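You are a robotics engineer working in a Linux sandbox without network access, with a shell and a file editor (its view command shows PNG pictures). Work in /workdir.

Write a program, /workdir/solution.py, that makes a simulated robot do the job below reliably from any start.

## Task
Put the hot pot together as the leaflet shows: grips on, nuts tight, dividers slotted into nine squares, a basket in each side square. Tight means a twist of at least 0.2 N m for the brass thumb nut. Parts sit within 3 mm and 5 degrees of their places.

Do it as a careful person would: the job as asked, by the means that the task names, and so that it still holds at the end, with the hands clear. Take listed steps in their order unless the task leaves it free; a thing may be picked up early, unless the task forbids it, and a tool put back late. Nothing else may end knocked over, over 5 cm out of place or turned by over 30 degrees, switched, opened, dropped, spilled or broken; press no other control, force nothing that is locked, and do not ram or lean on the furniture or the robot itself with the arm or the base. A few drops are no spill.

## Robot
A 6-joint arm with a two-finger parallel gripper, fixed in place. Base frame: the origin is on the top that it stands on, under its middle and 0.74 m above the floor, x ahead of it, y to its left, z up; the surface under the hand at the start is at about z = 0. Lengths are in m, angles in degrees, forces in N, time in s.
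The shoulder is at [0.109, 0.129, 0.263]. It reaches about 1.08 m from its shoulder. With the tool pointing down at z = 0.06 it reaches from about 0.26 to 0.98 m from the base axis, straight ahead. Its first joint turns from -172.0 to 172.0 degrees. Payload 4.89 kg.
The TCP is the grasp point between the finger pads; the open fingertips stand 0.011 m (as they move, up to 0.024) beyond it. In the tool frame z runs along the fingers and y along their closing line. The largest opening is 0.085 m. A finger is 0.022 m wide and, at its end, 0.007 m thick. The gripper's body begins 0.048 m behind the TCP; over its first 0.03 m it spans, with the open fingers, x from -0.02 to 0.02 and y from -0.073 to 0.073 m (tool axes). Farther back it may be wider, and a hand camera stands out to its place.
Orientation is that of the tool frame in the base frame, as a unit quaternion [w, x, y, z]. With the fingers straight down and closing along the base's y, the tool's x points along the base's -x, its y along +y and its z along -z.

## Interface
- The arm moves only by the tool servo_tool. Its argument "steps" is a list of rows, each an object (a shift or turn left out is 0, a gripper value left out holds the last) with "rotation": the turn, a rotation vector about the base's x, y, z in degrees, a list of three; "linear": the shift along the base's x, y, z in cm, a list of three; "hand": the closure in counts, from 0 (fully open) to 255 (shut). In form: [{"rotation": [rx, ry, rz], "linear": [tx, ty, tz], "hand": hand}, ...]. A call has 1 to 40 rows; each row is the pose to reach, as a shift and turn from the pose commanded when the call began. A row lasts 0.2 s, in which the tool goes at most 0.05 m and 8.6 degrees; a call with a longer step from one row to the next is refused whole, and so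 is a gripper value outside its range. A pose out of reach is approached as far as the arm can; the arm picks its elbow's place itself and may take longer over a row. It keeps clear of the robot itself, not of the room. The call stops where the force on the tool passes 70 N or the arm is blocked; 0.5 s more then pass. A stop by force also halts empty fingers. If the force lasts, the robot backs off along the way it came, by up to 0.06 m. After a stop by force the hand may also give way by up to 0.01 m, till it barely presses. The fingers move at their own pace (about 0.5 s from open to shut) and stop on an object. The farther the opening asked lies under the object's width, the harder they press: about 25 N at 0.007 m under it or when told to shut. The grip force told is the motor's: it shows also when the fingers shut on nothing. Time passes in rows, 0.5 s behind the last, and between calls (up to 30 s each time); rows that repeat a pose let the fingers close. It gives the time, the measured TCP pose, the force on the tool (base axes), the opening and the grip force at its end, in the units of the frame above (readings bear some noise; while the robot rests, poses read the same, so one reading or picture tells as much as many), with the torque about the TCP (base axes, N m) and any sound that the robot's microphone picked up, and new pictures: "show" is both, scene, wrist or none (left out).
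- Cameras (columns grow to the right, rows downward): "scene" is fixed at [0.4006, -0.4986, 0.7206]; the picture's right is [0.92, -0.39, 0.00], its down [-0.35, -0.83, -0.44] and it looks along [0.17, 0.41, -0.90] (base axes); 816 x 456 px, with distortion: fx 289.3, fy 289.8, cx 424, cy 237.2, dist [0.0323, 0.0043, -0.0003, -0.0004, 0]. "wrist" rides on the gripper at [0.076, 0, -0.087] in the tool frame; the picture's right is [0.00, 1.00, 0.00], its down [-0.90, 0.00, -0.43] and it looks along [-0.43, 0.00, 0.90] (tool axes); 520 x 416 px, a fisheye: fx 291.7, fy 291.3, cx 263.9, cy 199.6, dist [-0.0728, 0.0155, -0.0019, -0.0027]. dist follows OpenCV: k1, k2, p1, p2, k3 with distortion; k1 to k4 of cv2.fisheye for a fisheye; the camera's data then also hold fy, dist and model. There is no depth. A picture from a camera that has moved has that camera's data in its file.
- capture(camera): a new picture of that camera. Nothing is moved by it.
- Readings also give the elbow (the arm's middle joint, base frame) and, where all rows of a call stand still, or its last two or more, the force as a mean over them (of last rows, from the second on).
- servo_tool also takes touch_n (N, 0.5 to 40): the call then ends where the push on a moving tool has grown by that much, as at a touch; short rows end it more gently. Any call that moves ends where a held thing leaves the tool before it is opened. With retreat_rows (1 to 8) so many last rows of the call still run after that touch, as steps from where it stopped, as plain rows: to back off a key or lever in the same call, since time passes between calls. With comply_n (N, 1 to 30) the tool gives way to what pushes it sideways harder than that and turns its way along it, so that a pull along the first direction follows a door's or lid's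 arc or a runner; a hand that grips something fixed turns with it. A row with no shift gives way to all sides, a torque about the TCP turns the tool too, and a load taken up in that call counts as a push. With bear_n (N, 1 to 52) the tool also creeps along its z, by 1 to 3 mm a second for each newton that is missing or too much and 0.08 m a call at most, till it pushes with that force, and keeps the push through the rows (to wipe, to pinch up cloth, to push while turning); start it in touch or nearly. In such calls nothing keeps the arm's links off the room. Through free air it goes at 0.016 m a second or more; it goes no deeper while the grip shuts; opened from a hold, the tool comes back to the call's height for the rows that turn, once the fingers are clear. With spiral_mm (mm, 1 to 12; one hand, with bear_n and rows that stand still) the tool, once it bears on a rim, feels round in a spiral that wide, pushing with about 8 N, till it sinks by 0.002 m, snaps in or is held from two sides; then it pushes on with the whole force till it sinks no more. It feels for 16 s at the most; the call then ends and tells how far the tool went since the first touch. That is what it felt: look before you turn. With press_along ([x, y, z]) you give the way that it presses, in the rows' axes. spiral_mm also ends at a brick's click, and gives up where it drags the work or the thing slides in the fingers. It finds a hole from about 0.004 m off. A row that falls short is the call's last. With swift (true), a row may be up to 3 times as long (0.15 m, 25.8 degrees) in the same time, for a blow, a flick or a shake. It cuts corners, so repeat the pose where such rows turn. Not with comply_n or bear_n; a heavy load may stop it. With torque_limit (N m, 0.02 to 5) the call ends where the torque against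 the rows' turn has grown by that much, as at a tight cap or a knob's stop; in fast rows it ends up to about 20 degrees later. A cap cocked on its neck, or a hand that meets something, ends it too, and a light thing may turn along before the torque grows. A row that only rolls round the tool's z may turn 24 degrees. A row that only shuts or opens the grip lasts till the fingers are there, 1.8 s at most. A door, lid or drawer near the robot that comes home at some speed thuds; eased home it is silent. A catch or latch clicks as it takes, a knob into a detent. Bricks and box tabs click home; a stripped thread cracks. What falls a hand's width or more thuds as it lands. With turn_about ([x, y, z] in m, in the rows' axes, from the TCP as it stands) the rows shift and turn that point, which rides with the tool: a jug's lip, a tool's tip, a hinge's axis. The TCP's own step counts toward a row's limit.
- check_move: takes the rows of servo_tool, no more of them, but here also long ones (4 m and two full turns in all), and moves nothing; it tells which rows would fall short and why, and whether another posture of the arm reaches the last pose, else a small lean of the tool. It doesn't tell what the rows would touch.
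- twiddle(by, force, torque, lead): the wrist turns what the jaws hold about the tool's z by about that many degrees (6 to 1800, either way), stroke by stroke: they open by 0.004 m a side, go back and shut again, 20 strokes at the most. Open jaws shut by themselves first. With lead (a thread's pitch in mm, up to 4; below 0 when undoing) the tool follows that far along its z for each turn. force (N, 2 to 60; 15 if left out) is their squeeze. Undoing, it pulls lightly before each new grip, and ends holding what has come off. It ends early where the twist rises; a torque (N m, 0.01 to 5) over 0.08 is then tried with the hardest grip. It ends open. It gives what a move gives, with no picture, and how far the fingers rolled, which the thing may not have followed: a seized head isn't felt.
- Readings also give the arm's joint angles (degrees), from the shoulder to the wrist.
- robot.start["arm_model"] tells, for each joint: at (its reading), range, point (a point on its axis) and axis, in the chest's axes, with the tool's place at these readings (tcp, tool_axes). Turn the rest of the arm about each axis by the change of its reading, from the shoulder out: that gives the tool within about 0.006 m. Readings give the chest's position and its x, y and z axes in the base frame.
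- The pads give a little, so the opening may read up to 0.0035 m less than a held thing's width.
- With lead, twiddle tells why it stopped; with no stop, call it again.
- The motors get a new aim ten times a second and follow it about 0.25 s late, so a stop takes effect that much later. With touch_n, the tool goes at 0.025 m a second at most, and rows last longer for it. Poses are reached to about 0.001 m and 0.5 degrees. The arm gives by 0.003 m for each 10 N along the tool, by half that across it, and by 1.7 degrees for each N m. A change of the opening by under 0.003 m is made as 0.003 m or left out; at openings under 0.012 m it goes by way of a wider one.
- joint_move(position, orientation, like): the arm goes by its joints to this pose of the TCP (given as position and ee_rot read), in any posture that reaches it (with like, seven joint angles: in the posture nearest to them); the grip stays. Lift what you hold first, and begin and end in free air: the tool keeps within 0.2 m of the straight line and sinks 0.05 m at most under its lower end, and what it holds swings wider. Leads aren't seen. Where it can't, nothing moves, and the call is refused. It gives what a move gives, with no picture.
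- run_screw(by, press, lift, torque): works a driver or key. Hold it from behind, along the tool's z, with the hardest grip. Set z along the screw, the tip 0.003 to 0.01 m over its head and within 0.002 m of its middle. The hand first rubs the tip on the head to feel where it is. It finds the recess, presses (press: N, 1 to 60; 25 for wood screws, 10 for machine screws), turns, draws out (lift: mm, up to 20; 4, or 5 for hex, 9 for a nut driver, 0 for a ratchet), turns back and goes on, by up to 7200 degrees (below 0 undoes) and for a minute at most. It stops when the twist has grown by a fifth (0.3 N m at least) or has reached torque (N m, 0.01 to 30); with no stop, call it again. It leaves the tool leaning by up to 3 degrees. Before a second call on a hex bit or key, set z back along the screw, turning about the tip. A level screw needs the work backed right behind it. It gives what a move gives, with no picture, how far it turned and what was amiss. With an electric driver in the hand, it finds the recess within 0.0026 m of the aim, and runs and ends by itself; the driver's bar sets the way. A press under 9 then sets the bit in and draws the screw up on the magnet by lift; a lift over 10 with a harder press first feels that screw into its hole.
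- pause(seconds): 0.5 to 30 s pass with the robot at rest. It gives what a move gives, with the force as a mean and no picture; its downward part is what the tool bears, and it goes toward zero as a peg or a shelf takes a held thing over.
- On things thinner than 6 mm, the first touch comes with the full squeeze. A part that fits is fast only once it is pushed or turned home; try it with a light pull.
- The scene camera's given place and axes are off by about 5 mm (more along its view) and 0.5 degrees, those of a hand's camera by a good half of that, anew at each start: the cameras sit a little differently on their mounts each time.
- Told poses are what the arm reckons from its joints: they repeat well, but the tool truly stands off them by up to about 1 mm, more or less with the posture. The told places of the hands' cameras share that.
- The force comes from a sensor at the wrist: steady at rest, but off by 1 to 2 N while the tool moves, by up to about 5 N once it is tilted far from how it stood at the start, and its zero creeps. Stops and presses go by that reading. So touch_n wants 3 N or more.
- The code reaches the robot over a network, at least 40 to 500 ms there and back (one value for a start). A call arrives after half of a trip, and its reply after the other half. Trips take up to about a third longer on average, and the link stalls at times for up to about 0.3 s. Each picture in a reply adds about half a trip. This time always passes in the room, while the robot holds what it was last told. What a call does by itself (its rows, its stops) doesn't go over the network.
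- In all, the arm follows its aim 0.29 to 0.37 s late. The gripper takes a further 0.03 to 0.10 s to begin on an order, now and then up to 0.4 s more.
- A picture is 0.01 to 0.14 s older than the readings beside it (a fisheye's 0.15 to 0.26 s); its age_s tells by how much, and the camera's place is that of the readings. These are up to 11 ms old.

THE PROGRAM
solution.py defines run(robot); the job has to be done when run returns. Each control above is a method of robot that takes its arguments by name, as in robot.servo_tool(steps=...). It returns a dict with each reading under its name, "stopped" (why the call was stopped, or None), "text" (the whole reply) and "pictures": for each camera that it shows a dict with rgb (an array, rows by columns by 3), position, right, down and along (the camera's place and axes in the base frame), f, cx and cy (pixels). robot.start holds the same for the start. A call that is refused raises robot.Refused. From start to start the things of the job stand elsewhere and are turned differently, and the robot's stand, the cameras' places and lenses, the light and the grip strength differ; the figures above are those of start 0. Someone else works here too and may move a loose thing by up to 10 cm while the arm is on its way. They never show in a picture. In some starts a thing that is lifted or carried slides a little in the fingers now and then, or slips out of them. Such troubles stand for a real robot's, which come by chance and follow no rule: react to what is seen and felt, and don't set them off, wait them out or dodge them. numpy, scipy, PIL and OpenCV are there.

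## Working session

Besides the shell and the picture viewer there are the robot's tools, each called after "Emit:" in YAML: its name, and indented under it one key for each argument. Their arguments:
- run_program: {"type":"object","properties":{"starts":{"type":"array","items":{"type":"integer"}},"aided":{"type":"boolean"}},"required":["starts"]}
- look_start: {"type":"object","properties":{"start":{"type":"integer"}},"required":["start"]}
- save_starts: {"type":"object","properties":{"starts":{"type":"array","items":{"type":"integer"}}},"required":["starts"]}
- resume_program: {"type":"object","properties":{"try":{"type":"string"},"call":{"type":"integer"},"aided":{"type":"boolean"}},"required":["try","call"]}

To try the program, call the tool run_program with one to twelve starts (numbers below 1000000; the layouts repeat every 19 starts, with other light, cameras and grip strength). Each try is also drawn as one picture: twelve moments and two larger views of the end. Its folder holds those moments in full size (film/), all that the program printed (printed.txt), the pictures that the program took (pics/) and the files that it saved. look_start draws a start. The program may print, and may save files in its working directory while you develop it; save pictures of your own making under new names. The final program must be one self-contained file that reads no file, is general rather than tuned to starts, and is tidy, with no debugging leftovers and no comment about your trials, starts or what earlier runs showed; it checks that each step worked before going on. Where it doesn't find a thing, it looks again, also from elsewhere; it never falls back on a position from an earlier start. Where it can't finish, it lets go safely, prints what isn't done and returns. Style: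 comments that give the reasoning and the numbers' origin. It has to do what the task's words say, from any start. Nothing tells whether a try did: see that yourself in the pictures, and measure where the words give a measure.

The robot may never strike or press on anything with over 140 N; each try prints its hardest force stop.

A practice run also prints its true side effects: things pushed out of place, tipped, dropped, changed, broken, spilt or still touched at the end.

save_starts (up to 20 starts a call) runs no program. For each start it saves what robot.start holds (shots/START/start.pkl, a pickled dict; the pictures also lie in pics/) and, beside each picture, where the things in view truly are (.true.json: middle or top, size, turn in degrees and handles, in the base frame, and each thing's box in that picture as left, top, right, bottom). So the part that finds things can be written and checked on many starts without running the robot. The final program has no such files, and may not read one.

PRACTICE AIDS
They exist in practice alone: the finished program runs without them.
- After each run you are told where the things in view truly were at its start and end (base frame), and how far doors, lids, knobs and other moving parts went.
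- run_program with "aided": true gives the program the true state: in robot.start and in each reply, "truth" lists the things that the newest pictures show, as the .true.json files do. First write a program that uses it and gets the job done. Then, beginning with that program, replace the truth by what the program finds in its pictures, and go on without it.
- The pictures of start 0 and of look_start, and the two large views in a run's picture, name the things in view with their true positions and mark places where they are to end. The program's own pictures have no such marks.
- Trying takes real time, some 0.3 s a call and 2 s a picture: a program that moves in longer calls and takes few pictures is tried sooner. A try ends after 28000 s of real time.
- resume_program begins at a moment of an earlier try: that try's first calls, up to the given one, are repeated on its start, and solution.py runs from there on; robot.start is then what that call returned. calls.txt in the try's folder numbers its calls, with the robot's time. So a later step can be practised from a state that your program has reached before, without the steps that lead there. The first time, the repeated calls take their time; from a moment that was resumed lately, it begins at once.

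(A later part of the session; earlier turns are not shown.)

```bash
cd /workdir; ls; ls dev dev/src; cat dev/build.sh; wc -l dev/src/*; cat dev/src/00_head.py dev/src/05_parts.py dev/src/10_camera.py
```

```text
__pycache__
dev
pics
runs
shots
solution.py
start0
v
dev:
above.py
base.py
build.sh
cam.py
e1.py
e2.py
e3.py
e4.py
e5.py
e6.py
fit1.npy
fit1.py
lay.py
lib.py
rect1.py
rect2.py
rect3.py
sheet.py
src
t_cls.py
t_col.py
t_fit.py
t_pot.py
t_shape.py
t_shape2.py
tools.py

dev/src:
00_head.py
05_parts.py
10_camera.py
20_world.py
30_arm.py
40_find.py
50_measure.py
60_cell.py
dbg.py
t1.py
t2.py
#!/bin/bash
# build.sh [final | test-file]
cd /workdir
if [ "$1" = final ]; then cat dev/src/[0-9][0-9]_*.py | grep -v '#DBG' > solution.py
elif [ -n "$1" ]; then cat dev/src/[0-8][0-9]_*.py dev/src/$1 dev/src/dbg.py > solution.py
else cat dev/src/[0-9][0-9]_*.py dev/src/dbg.py > solution.py; fi
python3 -m py_compile solution.py && wc -l solution.py
   60 dev/src/00_head.py
   38 dev/src/05_parts.py
   81 dev/src/10_camera.py
  119 dev/src/20_world.py
  136 dev/src/30_arm.py
  139 dev/src/40_find.py
  139 dev/src/50_measure.py
  144 dev/src/60_cell.py
   31 dev/src/dbg.py
   22 dev/src/t1.py
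   11 dev/src/t2.py
  920 total
"""Puts the nine-square hot pot together in the leaflet's order.

Lengths are in metres, angles in degrees, all in the base frame unless said otherwise.
A tool pose is [x, y, z, yaw, pitch]: the hand camera looks towards the heading `yaw`, the jaws
close across it, and `pitch` leans the fingers from straight down towards that heading.
"""
import functools
import itertools
import math

import cv2
import numpy as np
from scipy import ndimage
from scipy.optimize import least_squares
from scipy.spatial.transform import Rotation

UP = np.array([0.0, 0.0, 1.0])


class Trouble(Exception):
    """A step did not go as it should; the message says what was seen or felt."""


def unit(v):
    return v / np.linalg.norm(v, axis=-1, keepdims=True)


def wrap(angle, period=360.0):
    return (angle + period / 2) % period - period / 2


def heading(yaw):
    a = np.radians(yaw)
    return np.stack([np.cos(a), np.sin(a), np.zeros_like(a)], -1)


def bearing(v):
    return np.degrees(np.arctan2(v[..., 1], v[..., 0]))


def level_axes(yaw):
    return np.stack([heading(yaw), heading(yaw + 90.0), UP], -1)


def tool_axes(yaw, pitch):
    """The tool's x, y and z as columns, for one pose or for many."""
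    b = np.radians(pitch)[..., None]
    ahead = heading(yaw)
    return np.stack([-ahead * np.cos(b) - UP * np.sin(b), heading(yaw + 90.0),
                     ahead * np.sin(b) - UP * np.cos(b)], -1)


def make_pose(point, yaw, pitch=0.0):
    return np.array([*point, yaw, pitch], float)


def raised(pose, by):
    return pose + [0.0, 0.0, by, 0.0, 0.0]


# ---------------------------------------------------------------------------------- the parts
# Sizes as measured in the hand camera's pictures. A thing's origin is the middle of its foot and
# its x runs along its length; the pot's x runs through both lugs.

RIM_RADIUS, RIM_TOP, POT_FLOOR = 0.1158, 0.0717, 0.004
LUG_END, LUG_HALF_WIDTH, LUG_TOP = 0.160, 0.033, 0.058
STUD_X, STUD_TOP = 0.146, 0.084
GRIP_HALF, GRIP_HEIGHT, HOLE_PITCH = (0.040, 0.014), 0.014, 0.025
NUT_RADIUS, NUT_COLLAR, NUT_HEIGHT = 0.0125, 0.004, 0.014
DIVIDER_HALF, DIVIDER_HEIGHT, SLOT_X = 0.103, 0.058, 0.036
RACK_TOP = 0.068                               # of the dividers that stand in it
BASKET_RADIUS, BASKET_RIM = 0.027, 0.0514
KNOB_RADIUS, KNOB_FOOT, KNOB_TOP = 0.0076, 0.079, 0.111
SQUARE_X = 0.0737                              # midway between a divider and the pot's wall
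LEAFLET_HALF, LEAFLET_TOP, LEAFLET_DEPTH = 0.21, 0.265, 0.195


class Thing:
    def __init__(self, kind, place, axes):
        self.kind, self.place, self.axes = kind, np.array(place, float), axes

    @property
    def yaw(self):
        return bearing(self.axes[:, 1]) - 90.0

    def point(self, local):
        return self.place + np.asarray(local, float) @ self.axes.T

    def moved(self, change):
        """A copy shifted and turned (radians) along its own axes."""
        return Thing(self.kind, self.point(change[:3]),
                     self.axes @ Rotation.from_rotvec(change[3:6]).as_matrix())


def upright(kind, place, yaw):
    return Thing(kind, place, level_axes(yaw))


# ---------------------------------------------------------------------------------- pictures

TABLE_RGB = np.array([128.0, 150.0, 128.0])    # balancing the table to this makes the steel grey


class View:
    """One picture with its camera model, its colours balanced on the green table."""

    def __init__(self, picture, opening=0.085, mount=np.zeros(6)):
        self.told_place = np.array(picture["position"], float)
        axes = np.array([picture["right"], picture["down"], picture["along"]], float).T
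        self.told_axes = Rotation.from_matrix(axes).as_matrix()
        self.focal = np.array([picture["f"], picture.get("fy", picture["f"])])
        self.middle = np.array([picture["cx"], picture["cy"]])
        self.lens = np.array(picture.get("dist", np.zeros(4)), float)
        self.fisheye = picture.get("model") == "fisheye"
        self.set_mount(mount)

        rgb = picture["rgb"].astype(np.float32)
        self.burnt = rgb.max(-1) > 250
        r, g, b = np.moveaxis(rgb, -1, 0)
        table = (g - (r + b) / 2 > 0.09 * g) & (g > 1.03 * r) & (g > 50)
        if table.sum() > 500:
            rgb *= (TABLE_RGB / np.median(rgb[table], axis=0)).astype(np.float32)
        self.rgb = rgb
        self.free = self.unhidden(opening) if self.fisheye else np.ones_like(table)

    def set_mount(self, mount):
        """`mount`: the camera's shift and turn (radians) off its told place, in its own axes."""
        self.place = self.told_place + self.told_axes @ mount[:3]
        self.axes = self.told_axes @ Rotation.from_rotvec(mount[3:]).as_matrix()

    def unhidden(self, opening):
        """Pixels inside the fisheye's circle that the fingers leave free (their outline as it
        shows in the hand camera's pictures, a few pixels wider)."""
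        row, col = np.indices(self.rgb.shape[:2])
        side = np.abs(col - self.middle[0])
        beside = side - (44 + 1300 * opening)
        between = (side < 1060 * opening - 8) & (row < 358)
        outside = (beside > 0) & (row < 282 + 0.4 * beside)
        return (np.hypot(side, row - self.middle[1]) < 286) & ((row < 226) | between | outside)

    def project(self, points):
        q = (points - self.place) @ self.axes
        across = np.hypot(q[..., 0], q[..., 1]) + 1e-12
        angle = np.minimum(np.arctan2(across, q[..., 2]), 1.3)    # beyond any picture's corner
        t = angle if self.fisheye else np.tan(angle)
        terms = self.lens if self.fisheye else self.lens[:2]
        radius = t * np.polyval([*terms[::-1], 1.0], t * t)
        return q[..., :2] * (radius / across)[..., None] * self.focal + self.middle

    def read(self, image, points):
        """Values of `image` where a grid of points shows; NaN where the camera sees nothing."""
        return self.at(image, self.project(points))

    def at(self, image, pixels):
        image = np.where(self.free, image, np.nan).astype(np.float32)
        return cv2.remap(image, pixels.astype(np.float32), None, cv2.INTER_LINEAR,
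                         borderValue=math.nan)

    def looks(self):
        """How much each pixel looks like each material, from 0 to 1. The limits lie between the
        materials' hues, which hold in shade. As (warm, yellow): table (-0.14, 0.14), steel (0, 0),
        grip (0.31, 0.23), rack (0.18, 0.27), brass (0.18, 0.58), a basket's knob (0.63, 0.18)."""
        r, g, b = np.moveaxis(cv2.GaussianBlur(self.rgb, (3, 3), 0.6) + 4.0, -1, 0)
        warm, yellow = (r - g) / np.maximum(r, g), (g - b) / np.maximum(g, b)
        grey = ramp(warm, -0.09, -0.04) * ramp(warm, 0.16, 0.10) * ramp(np.abs(yellow), 0.17, 0.11)
        return {"table": ramp(warm, -0.04, -0.09) * ramp(yellow, 0.02, 0.07),
                "steel": grey * ramp(g, 35.0, 50.0),
                "paper": grey * ramp(g, 90.0, 130.0),
                "wood": ramp(warm, 0.14, 0.22) * ramp(np.abs(warm - yellow - 0.08), 0.19, 0.12),
                "rack": ramp(warm, 0.03, 0.09) * ramp(np.abs(warm - yellow + 0.09), 0.19, 0.12) * ramp(yellow, 0.12, 0.18),
                "brass": ramp(yellow - warm, 0.20, 0.30) * ramp(warm, -0.06, 0.0),
                "red": ramp(warm - yellow, 0.20, 0.32) * ramp(warm, 0.25, 0.35)}


def ramp(value, zero_at, one_at):
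    return np.clip((value - zero_at) / (one_at - zero_at), 0.0, 1.0)
```

```bash
cd /workdir; cat dev/src/20_world.py dev/src/30_arm.py
```

```text
# ---------------------------------------------------------------------------------- the room

# The arm's lengths, from the joint places in robot.start["arm_model"].
SHOULDER = np.array([0.06, 0.0, 0.263])        # on the first joint's axis
UPPER_ARM, FOREARM, WRIST_LINK, HAND_LENGTH = 0.425, 0.392, 0.100, 0.242
SIDE_OFFSET = 0.134                            # the hand stands this far left of the arm's plane
STRETCH = (0.160, 0.803)                       # shoulder to wrist, short of the elbow's limits
WRIST_TURN = 168.0                             # the last joint stops at 175


def finger_reach(opening):
    """How far the fingertips stand beyond the TCP: they swing on a 57 mm link, from 11 mm when
    open to 24 mm when shut."""
    return math.sqrt(0.05715 ** 2 - (opening / 2 - 0.0049) ** 2) - 0.032


def hand_balls(opening):
    """Balls (x, y, z, radius in the tool's axes) that cover the fingers, the body and the camera."""
    tip, half = finger_reach(opening), opening / 2
    finger = [(0.007, half + 0.0035, tip - 0.004, 0.0045), (-0.007, half + 0.0035, tip - 0.004, 0.0045),
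              (0.0, half + 0.005, tip - 0.022, 0.012), (0.0, half + 0.015, tip - 0.048, 0.019),
              (0.0, half / 2 + 0.038, tip - 0.072, 0.020), (0.0, 0.053, -0.070, 0.022)]
    body = [(0.0, 0.0, -0.072, 0.025), (0.0, 0.0, -0.115, 0.045), (0.0, 0.0, -0.170, 0.045),
            (0.082, 0.0, -0.090, 0.033), (0.055, 0.0, -0.115, 0.020), (-0.044, 0.0, -0.100, 0.036)]
    return np.array(finger + [(x, -y, z, r) for x, y, z, r in finger] + body)


def posture(poses):
    """For tool poses: how far each lies within reach (below 0: out of it), the first joint's
    angle, and balls that cover the arm's links with the elbow up."""
    axes = tool_axes(poses[:, 3], poses[:, 4])
    hand, ahead = axes[..., 2], -axes[..., 0]
    wrist = poses[:, :3] - HAND_LENGTH * hand
    out = wrist - SHOULDER
    radius = np.maximum(np.hypot(out[:, 0], out[:, 1]), SIDE_OFFSET + 1e-6)
    swing = bearing(out) - np.degrees(np.arcsin(SIDE_OFFSET / radius))
    forward, left = heading(swing), heading(swing + 90.0)
    link = unit(np.cross(hand, left))
    knuckle = wrist - WRIST_LINK * link
    u, v = ((knuckle - SHOULDER) * forward).sum(1), knuckle[:, 2] - SHOULDER[2]
    stretch = np.hypot(u, v)
    roll = np.degrees(np.arctan2((np.cross(link, ahead) * hand).sum(1), (link * ahead).sum(1)))
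    spare = np.min([stretch - STRETCH[0], STRETCH[1] - stretch, u - 0.03,
                    (WRIST_TURN - np.abs(roll)) * 0.002], axis=0)

    cosine = (UPPER_ARM ** 2 + stretch ** 2 - FOREARM ** 2) / (2 * UPPER_ARM * stretch)
    rise = (np.arctan2(v, u) + np.arccos(np.clip(cosine, -1, 1)))[:, None]
    elbow = SHOULDER + UPPER_ARM * (np.cos(rise) * forward + np.sin(rise) * UP)
    forearm_end = knuckle - SIDE_OFFSET * left
    centres = [wrist, knuckle]
    centres += [elbow + t * (forearm_end - elbow) for t in np.linspace(0, 1, 7)]
    centres += [SHOULDER + t * (elbow - SHOULDER) + SIDE_OFFSET * left for t in np.linspace(0.2, 1, 5)]
    return spare, swing, np.stack(centres, 1)


LINK_RADIUS = 0.062                            # the joint housings; the tubes are thinner


def block(centre, yaw, half_x, half_y, top, rounding=0.0):
    """An upright obstacle: a rectangle grown by `rounding`, from the table up to `top`."""
    return [centre[0], centre[1], yaw, half_x, half_y, top, rounding]


STAND = [block((0.02, -0.04), 0.0, 0.135, 0.17, 0.10),     # the plate that the robot stands on
         block((-0.08, -0.165), 0.0, 0.0, 0.0, 1.2, 0.025)]    # and the pole on its corner
COLUMN = [block(SHOULDER, 0.0, 0.0, 0.0, 0.34, 0.085)]     # the robot's own foot


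def blocks_of(thing):
    place, yaw = thing.place, thing.yaw
    if thing.kind == "leaflet":
        # A tent, as a stair of blocks, and the room's wall, which may stand right behind it.
        steps = [(0.165 * k / 10, LEAFLET_TOP * (k + 1) / 10) for k in range(10)]
        return ([block(thing.point([(front + LEAFLET_DEPTH) / 2, 0, 0]), yaw, (LEAFLET_DEPTH - front) / 2,
                       LEAFLET_HALF + 0.01, top) for front, top in steps]
                + [block(thing.point([LEAFLET_DEPTH + 0.5, 0, 0]), yaw, 0.5, 2.0, 3.0)])
    shapes = {"pot": [(0.0, 0.0, RIM_TOP, RIM_RADIUS), (LUG_END, GRIP_HALF[0], 0.086, 0.0)],
              "rack": [(0.0, 0.0, RACK_TOP, 0.125)],
              "divider": [(DIVIDER_HALF, 0.001, RACK_TOP, 0.0)],
              "grip": [(*GRIP_HALF, GRIP_HEIGHT, 0.0)],
              "nut": [(0.0, 0.0, NUT_HEIGHT, NUT_RADIUS)],
              "basket": [(0.0, 0.0, BASKET_RIM, BASKET_RADIUS), (0.0, 0.0, KNOB_TOP + place[2], KNOB_RADIUS)]}
    return [block(place, yaw, *shape) for shape in shapes[thing.kind.split()[0]]]


def load_balls(held):
    """Balls that cover a held thing, whose place and axes are given in the tool's."""
    local = {"grip": [(x, 0.0, 0.014, 0.015) for x in (-0.028, 0.0, 0.028)],
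             "nut": [(0.0, 0.0, 0.013, 0.014)],
             "basket": [(0.0, 0.0, 0.026, 0.032)],
             "divider": [(x, 0.0, 0.015, 0.016) for x in np.linspace(-0.09, 0.09, 7)]}[held.kind]
    return np.array([[*held.point(ball[:3]), ball[3]] for ball in local])


def distance(points, blocks):
    """From each point to the nearest block; below 0 inside one."""
    x, y, yaw, half_x, half_y, top, rounding = np.array(blocks).T
    dx, dy = points[..., :1] - x, points[..., 1:2] - y
    c, s = np.cos(np.radians(yaw)), np.sin(np.radians(yaw))
    u, v = np.abs(dx * c + dy * s) - half_x, np.abs(dy * c - dx * s) - half_y
    flat = np.hypot(np.maximum(u, 0), np.maximum(v, 0)) + np.minimum(np.maximum(u, v), 0) - rounding
    over = points[..., 2:] - top
    return (np.hypot(np.maximum(flat, 0), np.maximum(over, 0))
            + np.minimum(np.maximum(flat, over), 0)).min(-1)


def clearance(poses, balls, blocks):
    """For each pose, the least gap from the hand (with its load) and the arm to the obstacles;
    a pose out of reach gets -1."""
    spare, _, links = posture(poses)
    axes = tool_axes(poses[:, 3], poses[:, 4])
    centres = poses[:, None, :3] + np.einsum("nij,mj->nmi", axes, balls[:, :3])
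    hand = distance(centres, blocks + STAND + COLUMN) - balls[:, 3]
    arm = np.minimum(distance(links, blocks + STAND), links[..., 2]) - LINK_RADIUS
    # The fingertips are meant to come down to the table, the rest of the hand is not.
    table = np.where(balls[:, 2] < -0.015, centres[..., 2] - balls[:, 3], np.inf)
    return np.where(spare < 0, -1.0, np.min([hand.min(1), arm.min(1), table.min(1)], axis=0))


# ---------------------------------------------------------------------------------- moving

# Openings that the jaws reach at these closure counts, as the gripper reads them.
JAW_OPENINGS = [0.0, 0.0099, 0.0211, 0.0320, 0.0419, 0.0640, 0.0851]
JAW_COUNTS = [255, 224, 192, 160, 128, 64, 0]
ROW_SHIFT, ROW_TURN = 0.042, 7.0               # a row may go 0.05 m and 8.6 degrees


def to_polar(pose):
    """[radius, bearing, z, yaw from the arm's plane, pitch] about the first joint. Paths that
    are straight in these terms neither cut through the base nor wind the wrist past its stop."""
    out = pose[:3] - SHOULDER
    swing = posture(pose[None])[1][0]
    yaw = swing + wrap(pose[3] - swing)
    return np.array([math.hypot(out[0], out[1]), bearing(out), pose[2], yaw - bearing(out), pose[4]])


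def from_polar(polar):
    flat = SHOULDER + polar[:, :1] * heading(polar[:, 1])
    return np.column_stack([flat[:, :2], polar[:, 2], polar[:, 3] + polar[:, 1], polar[:, 4]])


def in_rows(dense):
    """Picks rows from a densely sampled path, starting and ending gently."""
    step = np.diff(dense, axis=0)
    cost = np.maximum(np.linalg.norm(step[:, :3], axis=1) / ROW_SHIFT,
                      np.linalg.norm(step[:, 3:], axis=1) / ROW_TURN)
    along = np.concatenate([[0.0], np.cumsum(cost + 1e-9)])
    count = math.ceil(along[-1]) + 2
    pace = np.minimum(1.0, 0.4 * np.minimum(np.arange(count) + 1, count - np.arange(count)))
    at = np.cumsum(pace) / pace.sum() * along[-1]
    return np.column_stack([np.interp(at, along, column) for column in dense.T])


def polar_path(corners):
    legs = [from_polar(np.linspace(a, b, 30)) for a, b in zip(corners, corners[1:])]
    return in_rows(np.vstack(legs))


def route(start, goal, balls, blocks, lowest):
    """Rows that go up to at least `lowest`, across and down, 15 mm off everything (or as far off
    as the ends are); or None. Where no plain arc will do, the hand turns at mid reach."""
    ends = clearance(np.array([start, goal]), balls, blocks)
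    if ends[1] < 0:
        return None
    margin = min(0.015, ends.min() - 0.002)
    a, b = to_polar(start), to_polar(goal)
    for middle, height in itertools.product((None, 0.55, 0.42), lowest + np.array([0.0, 0.05, 0.12, 0.2])):
        over_a, over_b = a.copy(), b.copy()
        over_a[2], over_b[2] = max(a[2], height), max(b[2], height)
        corners = [a, over_a, over_b, b]
        if middle:
            level = max(over_a[2], over_b[2], 0.25)
            corners[2:2] = [np.array([middle, c[1], level, c[3], c[4]]) for c in (a, b)]
        rows = polar_path(corners)
        gaps = clearance(np.vstack([rows, (rows[1:] + rows[:-1]) / 2]), balls, blocks)
        if gaps.min() >= max(margin, -0.02):
            return rows
    return None


class Arm:
    """The robot's controls in terms of absolute poses."""

    def __init__(self, robot):
        self.robot = robot
        self.mount = np.zeros(6)
        self.take(robot.start)

    def take(self, reading):
        """Keeps a reading. Rows count from the last commanded pose, which is taken to be the
        measured one; so each move also works off the small error that the last one left."""
        self.reading = reading
        w, x, y, z = reading["ee_rot"]
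        self.point = np.array(reading["position"], float)
        self.axes = Rotation.from_quat([x, y, z, w]).as_matrix()
        self.opening = reading["opening"]
        return reading

    @property
    def pose(self):
        yaw = bearing(self.axes[:, 1]) - 90.0
        pitch = math.degrees(math.atan2(self.axes[:, 2] @ heading(yaw), -self.axes[2, 2]))
        return make_pose(self.point, yaw, pitch)

    def rows_to(self, poses):
        turns = Rotation.from_matrix(tool_axes(poses[:, 3], poses[:, 4]) @ self.axes.T)
        return [{"linear": ((pose[:3] - self.point) * 100).tolist(), "rotation": turn.tolist()}
                for pose, turn in zip(poses, turns.as_rotvec(degrees=True))]

    def follow(self, poses, **options):
        """Runs through the poses and comes to rest. Only a touch that was asked for may stop it."""
        most = 22 if np.ptp(poses[:, 3]) > 90 else 39      # a call stays under half a turn
        for part in np.array_split(poses, math.ceil(len(poses) / most)):
            rows = self.rows_to(part)
            reading = self.take(self.robot.servo_tool(steps=rows + rows[-1:], **options))
            if reading["stopped"] and "touch_n" in options and "force" in reading["stopped"]:
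                return True
            if reading["stopped"] or "out of reach" in reading["text"]:
                raise Trouble(f"a move ended early: {reading['stopped'] or 'out of reach'}")
        return False

    def offset_to(self, goal):
        offset = goal - self.pose
        offset[3] = wrap(offset[3])
        return offset

    def straight(self, goal):
        self.follow(in_rows(np.array([self.pose, self.pose + self.offset_to(goal)])))

    def settle_on(self, goal):
        """Long moves end up to 1 mm and 0.5 degrees off; short ones take most of that away."""
        for _ in range(4):
            offset = self.offset_to(goal)
            if np.abs(offset[:3]).max() < 0.00025 and np.abs(offset[3:]).max() < 0.15:
                break
            self.straight(goal)

    def feel(self, goal, force, **options):
        """A slow straight move (2 mm a row, as a stop takes effect 0.3 s late) that ends at a
        touch; tells whether it did."""
        offset = self.offset_to(goal)
        count = min(39, math.ceil(np.linalg.norm(offset[:3]) / 0.002))
        return self.follow(self.pose + np.linspace(0, offset, count + 1)[1:], touch_n=force, **options)

    def jaws(self, opening):
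        count = float(np.interp(opening, JAW_OPENINGS, JAW_COUNTS))
        self.take(self.robot.servo_tool(steps=[{"hand": count}] * 3))
        return self.opening

    def look(self):
        """A picture from the hand, after a rest longer than the picture's age."""
        reading = self.take(self.robot.servo_tool(steps=[{}] * 2, show="wrist"))
        return View(reading["pictures"]["wrist"], self.opening, self.mount)
```

```bash
cd /workdir; cat dev/src/40_find.py dev/src/50_measure.py
```

```text
# ---------------------------------------------------------------------------------- finding

class Plan:
    """A square of the table seen from above, put together from several pictures. What lies at
    the plan's height is sharp in it; other things are smeared, differently by each picture."""

    def __init__(self, views, centre, half, height, cell):
        ticks = np.arange(-half, half + cell / 2, cell)
        x, y = np.meshgrid(ticks + centre[0], ticks + centre[1])
        self.points = np.stack([x, y, np.full_like(x, height)], -1)
        self.cell = cell
        self.sights = []
        for view in views:
            sight = view.place - self.points
            steepness = sight[..., 2] / np.linalg.norm(sight, axis=-1)
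            self.sights.append((view, view.project(self.points), steepness ** 6))

    def share(self, material):
        """The material's share in each cell, steep pictures counting most; 0 where none shows."""
        total, weights = 0.0, 1e-9
        for view, pixels, weight in self.sights:
            value = view.at(view.looks[material], pixels)
            total = total + np.nan_to_num(value) * weight
            weights = weights + np.isfinite(value) * weight
        return (total / weights).astype(np.float32)

    def mean_over(self, image, shape, reach, yaw):
        """The mean of `image` over a shape (a test of x, y) laid on every cell, turned by `yaw`."""
        count = math.ceil(reach / self.cell)
        x, y = np.meshgrid(*[np.arange(-3 * count - 1, 3 * count + 2) * self.cell / 3] * 2)
        c, s = math.cos(math.radians(yaw)), math.sin(math.radians(yaw))
        fine = shape(x * c + y * s, y * c - x * s).astype(np.float32)
        kernel = cv2.resize(fine, (2 * count + 1,) * 2, interpolation=cv2.INTER_AREA)
        return cv2.filter2D(image, -1, kernel / kernel.sum(), borderType=cv2.BORDER_CONSTANT)

    def peaks(self, score_at, yaws, least, apart, allowed=True):
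        """The best places and turns by `score_at(yaw)`, as (score, [x, y, 0], yaw), best first."""
        scores = np.array([score_at(yaw) for yaw in yaws])
        best = scores.max(0) * allowed
        found = []
        while best.max() > least:
            at = np.unravel_index(best.argmax(), best.shape)
            found.append((float(best[at]), self.points[at] * [1, 1, 0], yaws[scores[:, at[0], at[1]].argmax()]))
            best[np.linalg.norm(self.points - self.points[at], axis=-1) < apart] = 0.0
        return found


def rectangle(half_x, half_y, middle_x=0.0):
    return lambda x, y: (np.abs(x - middle_x) < half_x) & (np.abs(y) < half_y)


def ring(inner, outer):
    return lambda x, y: (np.hypot(x, y) >= inner) & (np.hypot(x, y) < outer)


def frame(half_x, half_y, gap, width):
    outer = rectangle(half_x + gap + width, half_y + gap + width)
    return lambda x, y: outer(x, y) & ~rectangle(half_x + gap, half_y + gap)(x, y)


def spot_pots(views, centre, half):
    """Steel discs of the pot's size with the table round them and a lug on either side."""
    plan = Plan(views, centre, half, 0.064, 0.005)
    steel, table = plan.share("steel"), plan.share("table")
    disc = plan.mean_over(steel, ring(0.0, 0.106), 0.11, 0.0) * plan.mean_over(table, ring(0.121, 0.14), 0.14, 0.0)

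    def score(yaw):
        lugs = plan.mean_over(steel, lambda x, y: rectangle(0.02, 0.033, 0.14)(np.abs(x), y), 0.165, yaw)
        return disc * (1.0 + lugs) / 2

    return plan.peaks(score, np.arange(0.0, 180.0, 4.0), 0.2, 0.15)


def spot_leaflets(views, pot):
    """The leaflet's lower edge, 0.42 long: paper behind it, table before it and past its ends
    (which tells it from the table's own edge). The yaw points from that edge to the back."""
    plan = Plan(views, pot, 0.6, 0.0, 0.005)
    paper, table = plan.share("paper"), plan.share("table")

    def past_ends(x, y):
        return rectangle(0.015, 0.245, 0.015)(x, y) & (np.abs(y) > 0.215)

    def score(yaw):
        return (plan.mean_over(paper, rectangle(0.015, 0.21, 0.015), 0.215, yaw)
                * plan.mean_over(table, rectangle(0.015, 0.21, -0.015), 0.215, yaw)
                * (0.3 + 0.7 * plan.mean_over(table, past_ends, 0.25, yaw))
                * ((plan.points - pot) @ heading(yaw) > 0.12))

    near = np.linalg.norm(plan.points - pot, axis=-1) < 0.35
    return plan.peaks(score, np.arange(0.0, 360.0, 3.0), 0.35, 0.3, near)


# What each loose thing shows from above: material, height, its shape, a band round it that is
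# free of that material, and the reach of both.
PATCHES = {"grip": ("wood", 0.012, rectangle(0.038, 0.012), frame(0.040, 0.014, 0.006, 0.008), 0.062),
           "nut": ("brass", 0.011, ring(0.003, 0.012), ring(0.020, 0.028), 0.028),
           "basket": ("red", 0.098, ring(0.0, 0.007), ring(0.020, 0.028), 0.028),
           "rack": ("rack", 0.020, ring(0.0, 0.060), ring(0.130, 0.160), 0.160)}


def spot_parts(views, kind, centre, half, blocks):
    """Things of a kind that lie clear of these obstacles. The table has to show round them,
    which rules out the leaflet's drawings and the furniture."""
    material, height, shape, band, reach = PATCHES[kind]
    plan = Plan(views, centre, half + reach, height, 0.006 if kind == "rack" else 0.002)
    stuff = plan.share(material)
    allowed = plan.mean_over(plan.share("table"), band, reach, 0.0) > 0.25
    allowed &= np.linalg.norm((plan.points - centre)[..., :2], axis=-1) < half
    if blocks:
        allowed[allowed] = distance(plan.points[allowed] * [1, 1, 0], blocks) > 0.006

    def score(yaw):
        return plan.mean_over(stuff, shape, reach, yaw) - plan.mean_over(stuff, band, reach, yaw)

    yaws = np.arange(0.0, 180.0, 6.0) if kind == "grip" else [0.0]
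    return plan.peaks(score, yaws, 0.4, 0.75 * reach, allowed)


def spot_dividers(views, rack):
    """The dividers' faces mirror the table and the rack, but their top edges show as grey lines."""
    plan = Plan(views, rack, 0.2, RACK_TOP, 0.001)
    steel = plan.share("steel")

    def score(yaw):
        return (plan.mean_over(steel, rectangle(0.101, 0.0013), 0.11, yaw)
                - plan.mean_over(steel, frame(0.101, 0.0013, 0.003, 0.005), 0.11, yaw))

    near = np.linalg.norm((plan.points - rack)[..., :2], axis=-1) < 0.11
    rough = plan.peaks(score, np.arange(0.0, 180.0, 2.0), 0.12, 1.0, near)
    if not rough:
        return []
    found = []
    for peak in plan.peaks(score, rough[0][2] + np.arange(-3.0, 3.1, 0.5), 0.3, 0.02, near):
        # A line also fits fairly well when shifted along itself; keep the best on each line.
        if all(abs((peak[1] - other[1]) @ heading(other[2] + 90.0)) > 0.015 for other in found):
            found.append(peak)
    return found


# ---------------------------------------------------------------------------------- measuring

def circle(radius, count, middle_x=0.0):
    """Points on a level circle, and the outward direction at each."""
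    out = heading(np.arange(count) * 360.0 / count)
    return out * radius + [middle_x, 0.0, 0.0], out


def sides(start, end, outward, count):
    """Points on a level line and on its mirror image through the origin."""
    points, out = np.linspace([*start, 0.0], [*end, 0.0], count), np.tile([*outward, 0.0], (count, 1))
    return np.vstack([points, -points]), np.vstack([out, -out])


def silhouette(eye, curve, low, high, rounding=0.0):
    """The outline of an upright prism with rounded edges: its lower edge where a side faces the
    eye, else its upper one. Rows of (point, direction along the edge, direction outward)."""
    points, out = curve
    facing = ((eye - points) * out).sum(1) > 0
    core = points - rounding * out + np.where(facing, low + rounding, high - rounding)[:, None] * UP
    along = np.cross(UP, out)
    normal = unit(np.cross(along, core - eye))
    normal *= np.sign((normal * out).sum(1))[:, None]
    return np.stack([core + rounding * normal, along, normal], 1)


def hole(eye, radius, middle_x, top):
    points, out = circle(radius, 16, middle_x)
    return silhouette(eye, (points, -out), top, top)


def pot_outline(eye, with_grips):
    """The rim where the table shows behind it, and what is bare of the lugs."""
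    points, out = circle(RIM_RADIUS, 180)
    clear = out @ eye < RIM_RADIUS - 0.016
    curves = [sides((0.121, y), (0.129 if with_grips else 0.157, y), (0, np.sign(y)), 8 if with_grips else 18)
              for y in (LUG_HALF_WIDTH, -LUG_HALF_WIDTH)]
    if not with_grips:
        curves.append(sides((LUG_END, -0.029), (LUG_END, 0.029), (1, 0), 24))
    return np.vstack([silhouette(eye, (points[clear], out[clear]), 0.0, RIM_TOP, 0.0064)]
                     + [silhouette(eye, curve, LUG_TOP - 0.003, LUG_TOP) for curve in curves])


def grip_outline(eye):
    x, y = GRIP_HALF
    curves = [sides((0.004 - x, y), (x - 0.004, y), (0, 1), 24), sides((x, 0.003 - y), (x, y - 0.003), (1, 0), 16)]
    return np.vstack([silhouette(eye, curve, 0.0, GRIP_HEIGHT) for curve in curves]
                     + [hole(eye, 0.0032 if k else 0.0036, k * HOLE_PITCH, GRIP_HEIGHT) for k in (-1, 0, 1)])


def nut_outline(eye):
    return np.vstack([silhouette(eye, circle(NUT_RADIUS, 64), NUT_COLLAR, NUT_HEIGHT, 0.001),
                      hole(eye, 0.003, 0.0, NUT_HEIGHT)])


def knob_outline(eye):
    return silhouette(eye, circle(KNOB_RADIUS, 36), KNOB_FOOT, KNOB_TOP, 0.006)


def basket_outline(eye):
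    rim = silhouette(eye, circle(BASKET_RADIUS, 96), BASKET_RIM - 0.0024, BASKET_RIM, 0.0012)
    return np.vstack([knob_outline(eye), rim])


# For each kind: its outline, a mix of red, green and blue that is higher on it than beside it,
# and the least step in that mix that counts as its edge (about a third of the step in good light).
OUTLINES = {"pot": (functools.partial(pot_outline, with_grips=False), (0.5, -1.0, 0.5), 9.0),
            "pot with grips": (functools.partial(pot_outline, with_grips=True), (0.5, -1.0, 0.5), 9.0),
            "grip": (grip_outline, (1.0, -1.0, 0.0), 8.0),
            "nut": (nut_outline, (1.0, 0.0, -1.0), 14.0),
            "basket": (basket_outline, (1.0, -1.0, 0.0), 10.0),
            "knob": (knob_outline, (1.0, -1.0, 0.0), 15.0)}


def trace(view, thing, reach):
    """Looks for the thing's outline within `reach` pixels of where it should show. Returns the
    outline's points that were found, the pixels and normals there, and how many were in sight."""
    outline, mix, least = OUTLINES[thing.kind]
    points, along, out = np.moveaxis(outline((view.place - thing.place) @ thing.axes), 1, 0)
    pixels = view.project(thing.point(points))
    tangent = unit(view.project(thing.point(points + 1e-4 * along)) - pixels)
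    normal = tangent[:, ::-1] * [1, -1]
    normal *= np.sign(((view.project(thing.point(points + 1e-4 * out)) - pixels) * normal).sum(1))[:, None]

    offsets = np.arange(-reach - 4.0, reach + 4.1, 0.5)
    across = pixels[:, None] + normal[:, None] * offsets[:, None]
    image = np.where(view.burnt, np.nan, view.rgb @ np.float32(mix))
    profile = np.mean([view.at(image, across + side * tangent[:, None]) for side in (-1, 0, 1)], axis=0)
    in_sight = np.isfinite(view.at(view.rgb[..., 0], pixels[None]))[0]

    # The edge is the strongest step down; its place follows from the area under that step.
    windows = np.lib.stride_tricks.sliding_window_view(profile, 17, axis=1)
    drop = np.nan_to_num(windows[..., 2:8].mean(-1) - windows[..., 9:15].mean(-1), nan=-1.0)
    best = drop.argmax(1)
    window = windows[np.arange(len(best)), best]
    inside, outside = window[:, 1:4].mean(1), window[:, 13:16].mean(1)
    step = np.maximum(inside - outside, 1e-6)
    shift = 0.5 * (((window[:, 4:13] - outside[:, None]) / step[:, None]).sum(1) - 4.5)
    found = (step > least) & (np.abs(shift) < 1.0)
    edges = pixels + normal * (offsets[best + 8] + shift)[:, None]
    return points[found], edges[found], normal[found], in_sight.sum()


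def spread(x, y, z, about_x, about_y, about_z):
    """How far a thing may be from where it is thought to be, along and about its own axes."""
    return np.array([x, y, z, *np.radians([about_x, about_y, about_z])])


ON_TABLE = spread(0.02, 0.02, 0.0001, 0.005, 0.005, 10.0)
MOUNT = spread(0.003, 0.003, 0.003, 0.3, 0.3, 0.3)     # as the robot's description gives it


def fit(views, thing, leeway, reaches=(8, 4, 2), calibrate=False):
    """Moves a thing, and with `calibrate` also the camera's mount, till its outline lies on the
    edges in the pictures. Returns the thing, the share of the outline that then lies within a
    pixel of an edge, and the mount."""
    scale = np.concatenate([leeway, MOUNT]) if calibrate else leeway
    state = np.zeros(len(scale))
    for reach in reaches:
        traces = [trace(view, thing.moved(state * scale), reach) for view in views]

        def misses(state):
            moved = thing.moved(state * scale)
            for view in views if calibrate else ():
                view.set_mount(state[6:] * MOUNT)
            return np.concatenate([((view.project(moved.point(points)) - edges) * normals).sum(1)
                                   for view, (points, edges, normals, _) in zip(views, traces)])

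        def costs(state):
            # Edges are good to about half a pixel; those much farther off are someone else's.
            soft = max(0.5, reach / 5)
            miss = misses(state) / soft
            return np.concatenate([np.sign(miss) * np.sqrt(np.log1p(miss ** 2)), state])

        state = least_squares(costs, state, max_nfev=25).x
    share = (np.abs(misses(state)) < 1.0).sum() / max(1, sum(t[3] for t in traces))
    return thing.moved(state * scale), share, (state * scale)[6:]
```

```bash
cd /workdir; cat dev/src/60_cell.py dev/src/dbg.py dev/src/t2.py dev/lib.py; ls runs; ls runs/012_start39; cat runs/012_start39/log.txt
```

```text
# ---------------------------------------------------------------------------------- the bench

CAMERA = np.array([0.076, 0.0, -0.087])        # the hand camera in the tool's axes
OVER_ALL = 0.40                                # a TCP height that clears even the leaflet
OVER_PARTS = KNOB_TOP + 0.02                   # what travels lower may meet a basket that was moved
LOOSE_KINDS = ("grip", "nut", "basket")


def apart(a, b):
    return math.hypot(a[0] - b[0], a[1] - b[1])


class Bench:
    """What is known of the things on the table, and moving and looking among them."""

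    def __init__(self, robot):
        self.robot = robot
        self.arm = Arm(robot)
        self.pot = self.leaflet = self.rack = None
        self.parts = []            # grips, nuts and baskets that lie on the table
        self.in_pot = []           # baskets
        self.held = None           # in the tool's axes

    def blocks(self, but=()):
        things = [self.pot, self.leaflet, self.rack, *self.parts, *self.in_pot]
        return [b for thing in things if thing and thing not in but for b in blocks_of(thing)]

    def balls(self):
        hand = hand_balls(self.arm.opening)
        return np.vstack([hand, load_balls(self.held)]) if self.held else hand

    def way(self, start, goal, balls):
        hang = max((balls[:, 3] - balls[:, :3] @ tool_axes(pose[3], pose[4])[2]).max() for pose in (start, goal))
        return route(start, goal, balls, self.blocks(), OVER_PARTS + hang)

    def travel(self, goals):
        """Goes to the first of these poses that the arm can get to; returns its index."""
        goals = np.array(goals)
        balls = self.balls()
        for index in np.flatnonzero(clearance(goals, balls, self.blocks()) > 0.002):
            rows = self.way(self.arm.pose, goals[index], balls)
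            if rows is not None:
                self.arm.follow(rows)
                return index
        raise Trouble("the arm has no free way there")

    def look_at(self, target, away, yaws=None, tilts=(0, 15, 30, 45)):
        """A picture of a point from `away`, as steeply as the arm can get, with little turning."""
        now = self.arm.pose[3]
        if yaws is None:
            yaws = now + np.array([0, 30, -30, 60, -60, 90, -90, 120, -120, 150, -150, 180])
        goals = []
        for tilt, yaw in itertools.product(tilts, yaws):
            # The camera looks 25 degrees ahead of the fingers, which hide the picture's lower
            # half; so the target is put 10 degrees above the picture's middle.
            pitch = tilt - 15.0
            sight = heading(yaw) * math.sin(math.radians(tilt)) - UP * math.cos(math.radians(tilt))
            goals.append(make_pose(target - away * sight - tool_axes(yaw, pitch) @ CAMERA, yaw, pitch))
        self.travel(goals)
        return self.arm.look()

    def look_round(self, point):
        """Four pictures from above a point, which show the table to about 0.55 m round it."""
        swing = posture(make_pose(point, 0.0)[None])[1][0]
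        views = []
        for turn in (-135, -45, 45, 135):
            self.travel([make_pose(point, swing + turn)])
            views.append(self.arm.look())
        return views

    def survey(self):
        """Finds the pot, the leaflet and the parts, and the true mount of the hand camera."""
        self.arm.straight(make_pose([*self.arm.point[:2], OVER_ALL], *self.arm.pose[3:]))
        self.arm.jaws(0.085)
        views = self.find_pot()
        for _, place, yaw in spot_leaflets(views, self.pot.place)[:1]:
            self.leaflet = upright("leaflet", place, yaw)

        # Pictures from two heights, four ways round and off to the sides tell the camera's shift
        # on its mount from its turn. The rough one's 3 mm would miss the 0.6 mm play of the holes.
        swing = posture(self.arm.pose[None])[1][0]
        for turn, tilt in ((135, 0), (45, 20), (-45, 0), (-135, 20)):
            yaws = swing + turn + np.array([0, 20, -20])
            views.append(self.look_at(self.pot.point([0, 0, 0.06]), 0.26, yaws, (tilt, 0)))
        self.pot, share, self.arm.mount = fit(views, self.pot, ON_TABLE, (12, 6, 3, 2), calibrate=True)
        note('calib', self.pot, share, self.arm.mount[:3] * 1e3, np.degrees(self.arm.mount[3:]), self.leaflet)  #DBG
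        if share < 0.45:
            raise Trouble("the pot's outline does not fit the pictures")
        self.update_parts(views[:4], self.pot.place, 0.62)

    def find_pot(self):
        """A pot in plain sight scores over 0.5, other things under 0.45. The arm only moves over
        a sure one, or else over the best ones that it saw from where it started."""
        room = (SHOULDER, 0.9)
        found = spot_pots([View(self.robot.capture(camera="scene")["pictures"]["scene"])], *room)
        if not found or found[0][0] < 0.55:
            found = sorted(found + spot_pots(self.look_round(self.arm.point), *room), key=lambda f: -f[0])
        for _, place, _ in found[:4]:
            views = self.look_round(place + OVER_ALL * UP)
            for score, place, yaw in spot_pots(views, place, 0.35)[:1]:
                note('pot', score, found[0][0])  #DBG
                if score > 0.5:
                    self.pot = upright("pot", place, yaw)
                    return views
        raise Trouble("the pot was not found")

    def update_parts(self, views, centre, half):
        """Takes over what these pictures show within `half` of a point, and forgets things that
        they ought to show there but do not."""
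        def in_sight(thing):
            top = thing.point([0, 0, PATCHES[thing.kind][1]])[None, None]
            return apart(thing.place, centre) < half - 0.01 and any(
                np.isfinite(view.read(view.rgb[..., 0], top)).all() for view in views)

        fixed = [b for thing in (self.pot, self.leaflet) if thing for b in blocks_of(thing)]
        if not self.rack or apart(self.rack.place, centre) < half:
            for _, place, _ in spot_parts(views, "rack", centre, half, fixed)[:1]:
                self.rack = upright("rack", place, 0.0)
        if self.rack:
            fixed.append(block(self.rack.place, 0.0, 0.0, 0.0, RACK_TOP, 0.1))
        for kind in LOOSE_KINDS:
            found = spot_parts(views, kind, centre, half, fixed)
            note('spot', kind, [(round(s, 2), *p[:2].round(3).tolist(), int(y)) for s, p, y in found])  #DBG
            seen = [upright(kind, place, yaw) for _, place, yaw in found]
            self.parts = seen + [part for part in self.parts if part.kind != kind or not (
                in_sight(part) or any(apart(part.place, other.place) < 0.025 for other in seen))]
        note('rack', self.rack)  #DBG

    def search(self, found):
        """Looks over the table round the pot, piece by piece, till `found()` holds."""
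        for radius, turn in itertools.product((0.3, 0.5), range(0, 360, 45)):
            if found():
                return
            spot = self.pot.point(radius * heading(turn + 45 * radius))
            if distance(spot, STAND + (blocks_of(self.leaflet) if self.leaflet else [])) < 0.03:
                continue
            try:
                self.update_parts([self.look_at(spot, 0.38)], spot, 0.25)
            except Trouble:
                continue           # out of the arm's reach; the other pieces overlap it
        if not found():
            raise Trouble("it is nowhere to be seen on the table")



_LOG = open('log.txt', 'w')
_ROBOT = {'n': 0, 'clock': 0}
def _fmt(x):
    if isinstance(x, Thing):
        return f"{x.kind}[{x.place[0]*1e3:.1f},{x.place[1]*1e3:.1f},{x.place[2]*1e3:.1f} yaw {x.yaw:.2f} tilt {np.degrees(x.axes[2,0]):.1f},{np.degrees(x.axes[2,1]):.1f}]"
    if isinstance(x, (float, np.floating)): return f"{x:.4g}"
    if isinstance(x, np.ndarray): return np.array2string(x, precision=4 if np.abs(x).max(initial=0) < 1.5 else 2, suppress_small=True, max_line_width=300)
    if isinstance(x, (list, tuple)): return '(' + ' '.join(_fmt(y) for y in x) + ')'
    return str(x)
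def note(*a):
    _LOG.write(f"[{_ROBOT['n']} {_ROBOT['clock']}] " + ' '.join(_fmt(x) for x in a) + '\n'); _LOG.flush()
class _Spy:
    def __init__(s, r): s._r = r; s.start = r.start; s.Refused = r.Refused; s.calls = []
    def __getattr__(s, name):
        f = getattr(s._r, name)
        def g(**kw):
            r = f(**kw); _ROBOT['n'] += 1; _ROBOT['clock'] = r.get('clock', _ROBOT['clock'])
            s.calls.append((_ROBOT['n'], name, kw, {k: ({c: {a: b for a, b in p.items() if a != 'rgb'} for c, p in v.items()} if k == 'pictures' else v) for k, v in r.items()}))
            if r.get('stopped'): note('  STOP', name, r['stopped'], r.get('position'), r.get('ft_force'), r.get('opening'))
            snd = [l for l in r['text'].split('\n') if 'sound' in l or 'heard' in l]
            if snd: note('  SOUND', snd)
            return r
        return g
_run = run
def run(robot):
    import pickle, time
    spy = _Spy(robot); t = time.process_time()
    try: _run(spy)
    finally:
        note('cpu', time.process_time() - t); pickle.dump(spy.calls, open('calls.pkl', 'wb'))
def run(robot):
    b = Bench(robot)
    b.survey()
    v = b.look_at(b.rack.place + 0.06 * UP, 0.26)
    ds = spot_dividers([v], b.rack.place)
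    note('dividers', [(s, p[:2], y) for s, p, y in ds])
    s, p, y = ds[0]
    mid = np.mean([d[1] for d in ds], 0)
    v = b.look_at(mid + 0.06 * UP, 0.24, [y, y + 180])
    ds = spot_dividers([v], mid)
    note('dividers', [(s, p[:2], y) for s, p, y in ds])
import glob,json,pickle,os,re,time,sys
for f in sorted(glob.glob('/workdir/dev/src/[0-8][0-9]_*.py')): exec(compile(open(f).read(),f,'exec'))
np.set_printoptions(precision=4,suppress=True,linewidth=200)
def pic_of(png):
    d=json.load(open(png[:-4]+'.json')); d['rgb']=cv2.imread(png)[:,:,::-1].copy(); return d
def view_of(png,opening=0.085,mount=np.zeros(6)): return View(pic_of(png),opening,mount)
def pics(run,cam='wrist'): return sorted(glob.glob(f'/workdir/runs/{run}/pics/*_{cam}.png'))
def truth(start):
    out={}
    for f in glob.glob(f'/workdir/shots/{start%19}/pics/*.true.json'):
        for t in json.load(open(f))['things']:
            l=out.setdefault(t['name'],[])
            if not any(np.hypot(t['centre'][0]-u[0],t['centre'][1]-u[1])<0.01 for u in l): l.append([*t['centre'],t['yaw'],t['tilt']])
    return out
def tile(ims,cols,out='/workdir/v/a.png'):
    H=max(i.shape[0] for i in ims);W=max(i.shape[1] for i in ims)
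    ims=[cv2.copyMakeBorder(np.ascontiguousarray(i if i.ndim==3 else np.dstack([i]*3)).astype(np.uint8),0,H-i.shape[0]+2,0,W-i.shape[1]+2,0) for i in ims]
    while len(ims)%cols: ims.append(ims[0]*0)
    cv2.imwrite(out,np.vstack([np.hstack(ims[i:i+cols]) for i in range(0,len(ims),cols)]))
002_start1
003_start3
004_start3
005_start3
006_start3
007_start3
008_start3
009_start3
010_start19
010_start20
010_start21
010_start22
010_start23
010_start24
010_start25
010_start26
010_start27
010_start28
011_start29
011_start30
011_start31
011_start32
011_start33
011_start34
011_start35
011_start36
011_start37
012_start39
012_start42
012_start45
012_start50
012_start53
012_start54
012_start56
calls.pkl
calls.txt
film
film.png
log.txt
pics
printed.txt
solution.py
[12 29.8] pot 0.7731 0.7803
[20 51.4] calib pot[338.2,-551.4,0.2 yaw 77.97 tilt -0.0,0.0] 0.7081 [-0.06  2.45 -1.62] [-0.0668  0.4479 -0.2899] leaflet[525.0,-430.0,0.0 yaw 0.00 tilt 0.0,0.0]
[20 51.4] spot grip ((0.99 0.354 -0.847 126) (0.99 0.506 -0.889 168))
[20 51.4] spot nut ((0.98 0.122 -0.735 0) (0.98 0.524 -0.781 0))
[20 51.4] spot basket ((0.97 0.114 -0.631 0) (0.95 0.244 -0.835 0) (0.94 0.31 -0.945 0) (0.9 0.154 -0.871 0))
[20 51.4] rack rack[272.2,-263.4,0.0 yaw 0.00 tilt 0.0,0.0]
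[22 59.5] dividers ((0.9093 [ 0.2692 -0.2624] 2) (0.9018 [ 0.2702 -0.3024] 2) (0.7809 [ 0.2672 -0.2224] 2) (0.6932 [ 0.2652 -0.1824] 2))
[25 72.2] dividers ((0.9036 [ 0.274  -0.2624] 2) (0.8967 [ 0.275  -0.3024] 2) (0.7509 [ 0.271  -0.2224] 2) (0.5808 [ 0.27   -0.1824] 2))
[25 72.2] cpu 12.25
```

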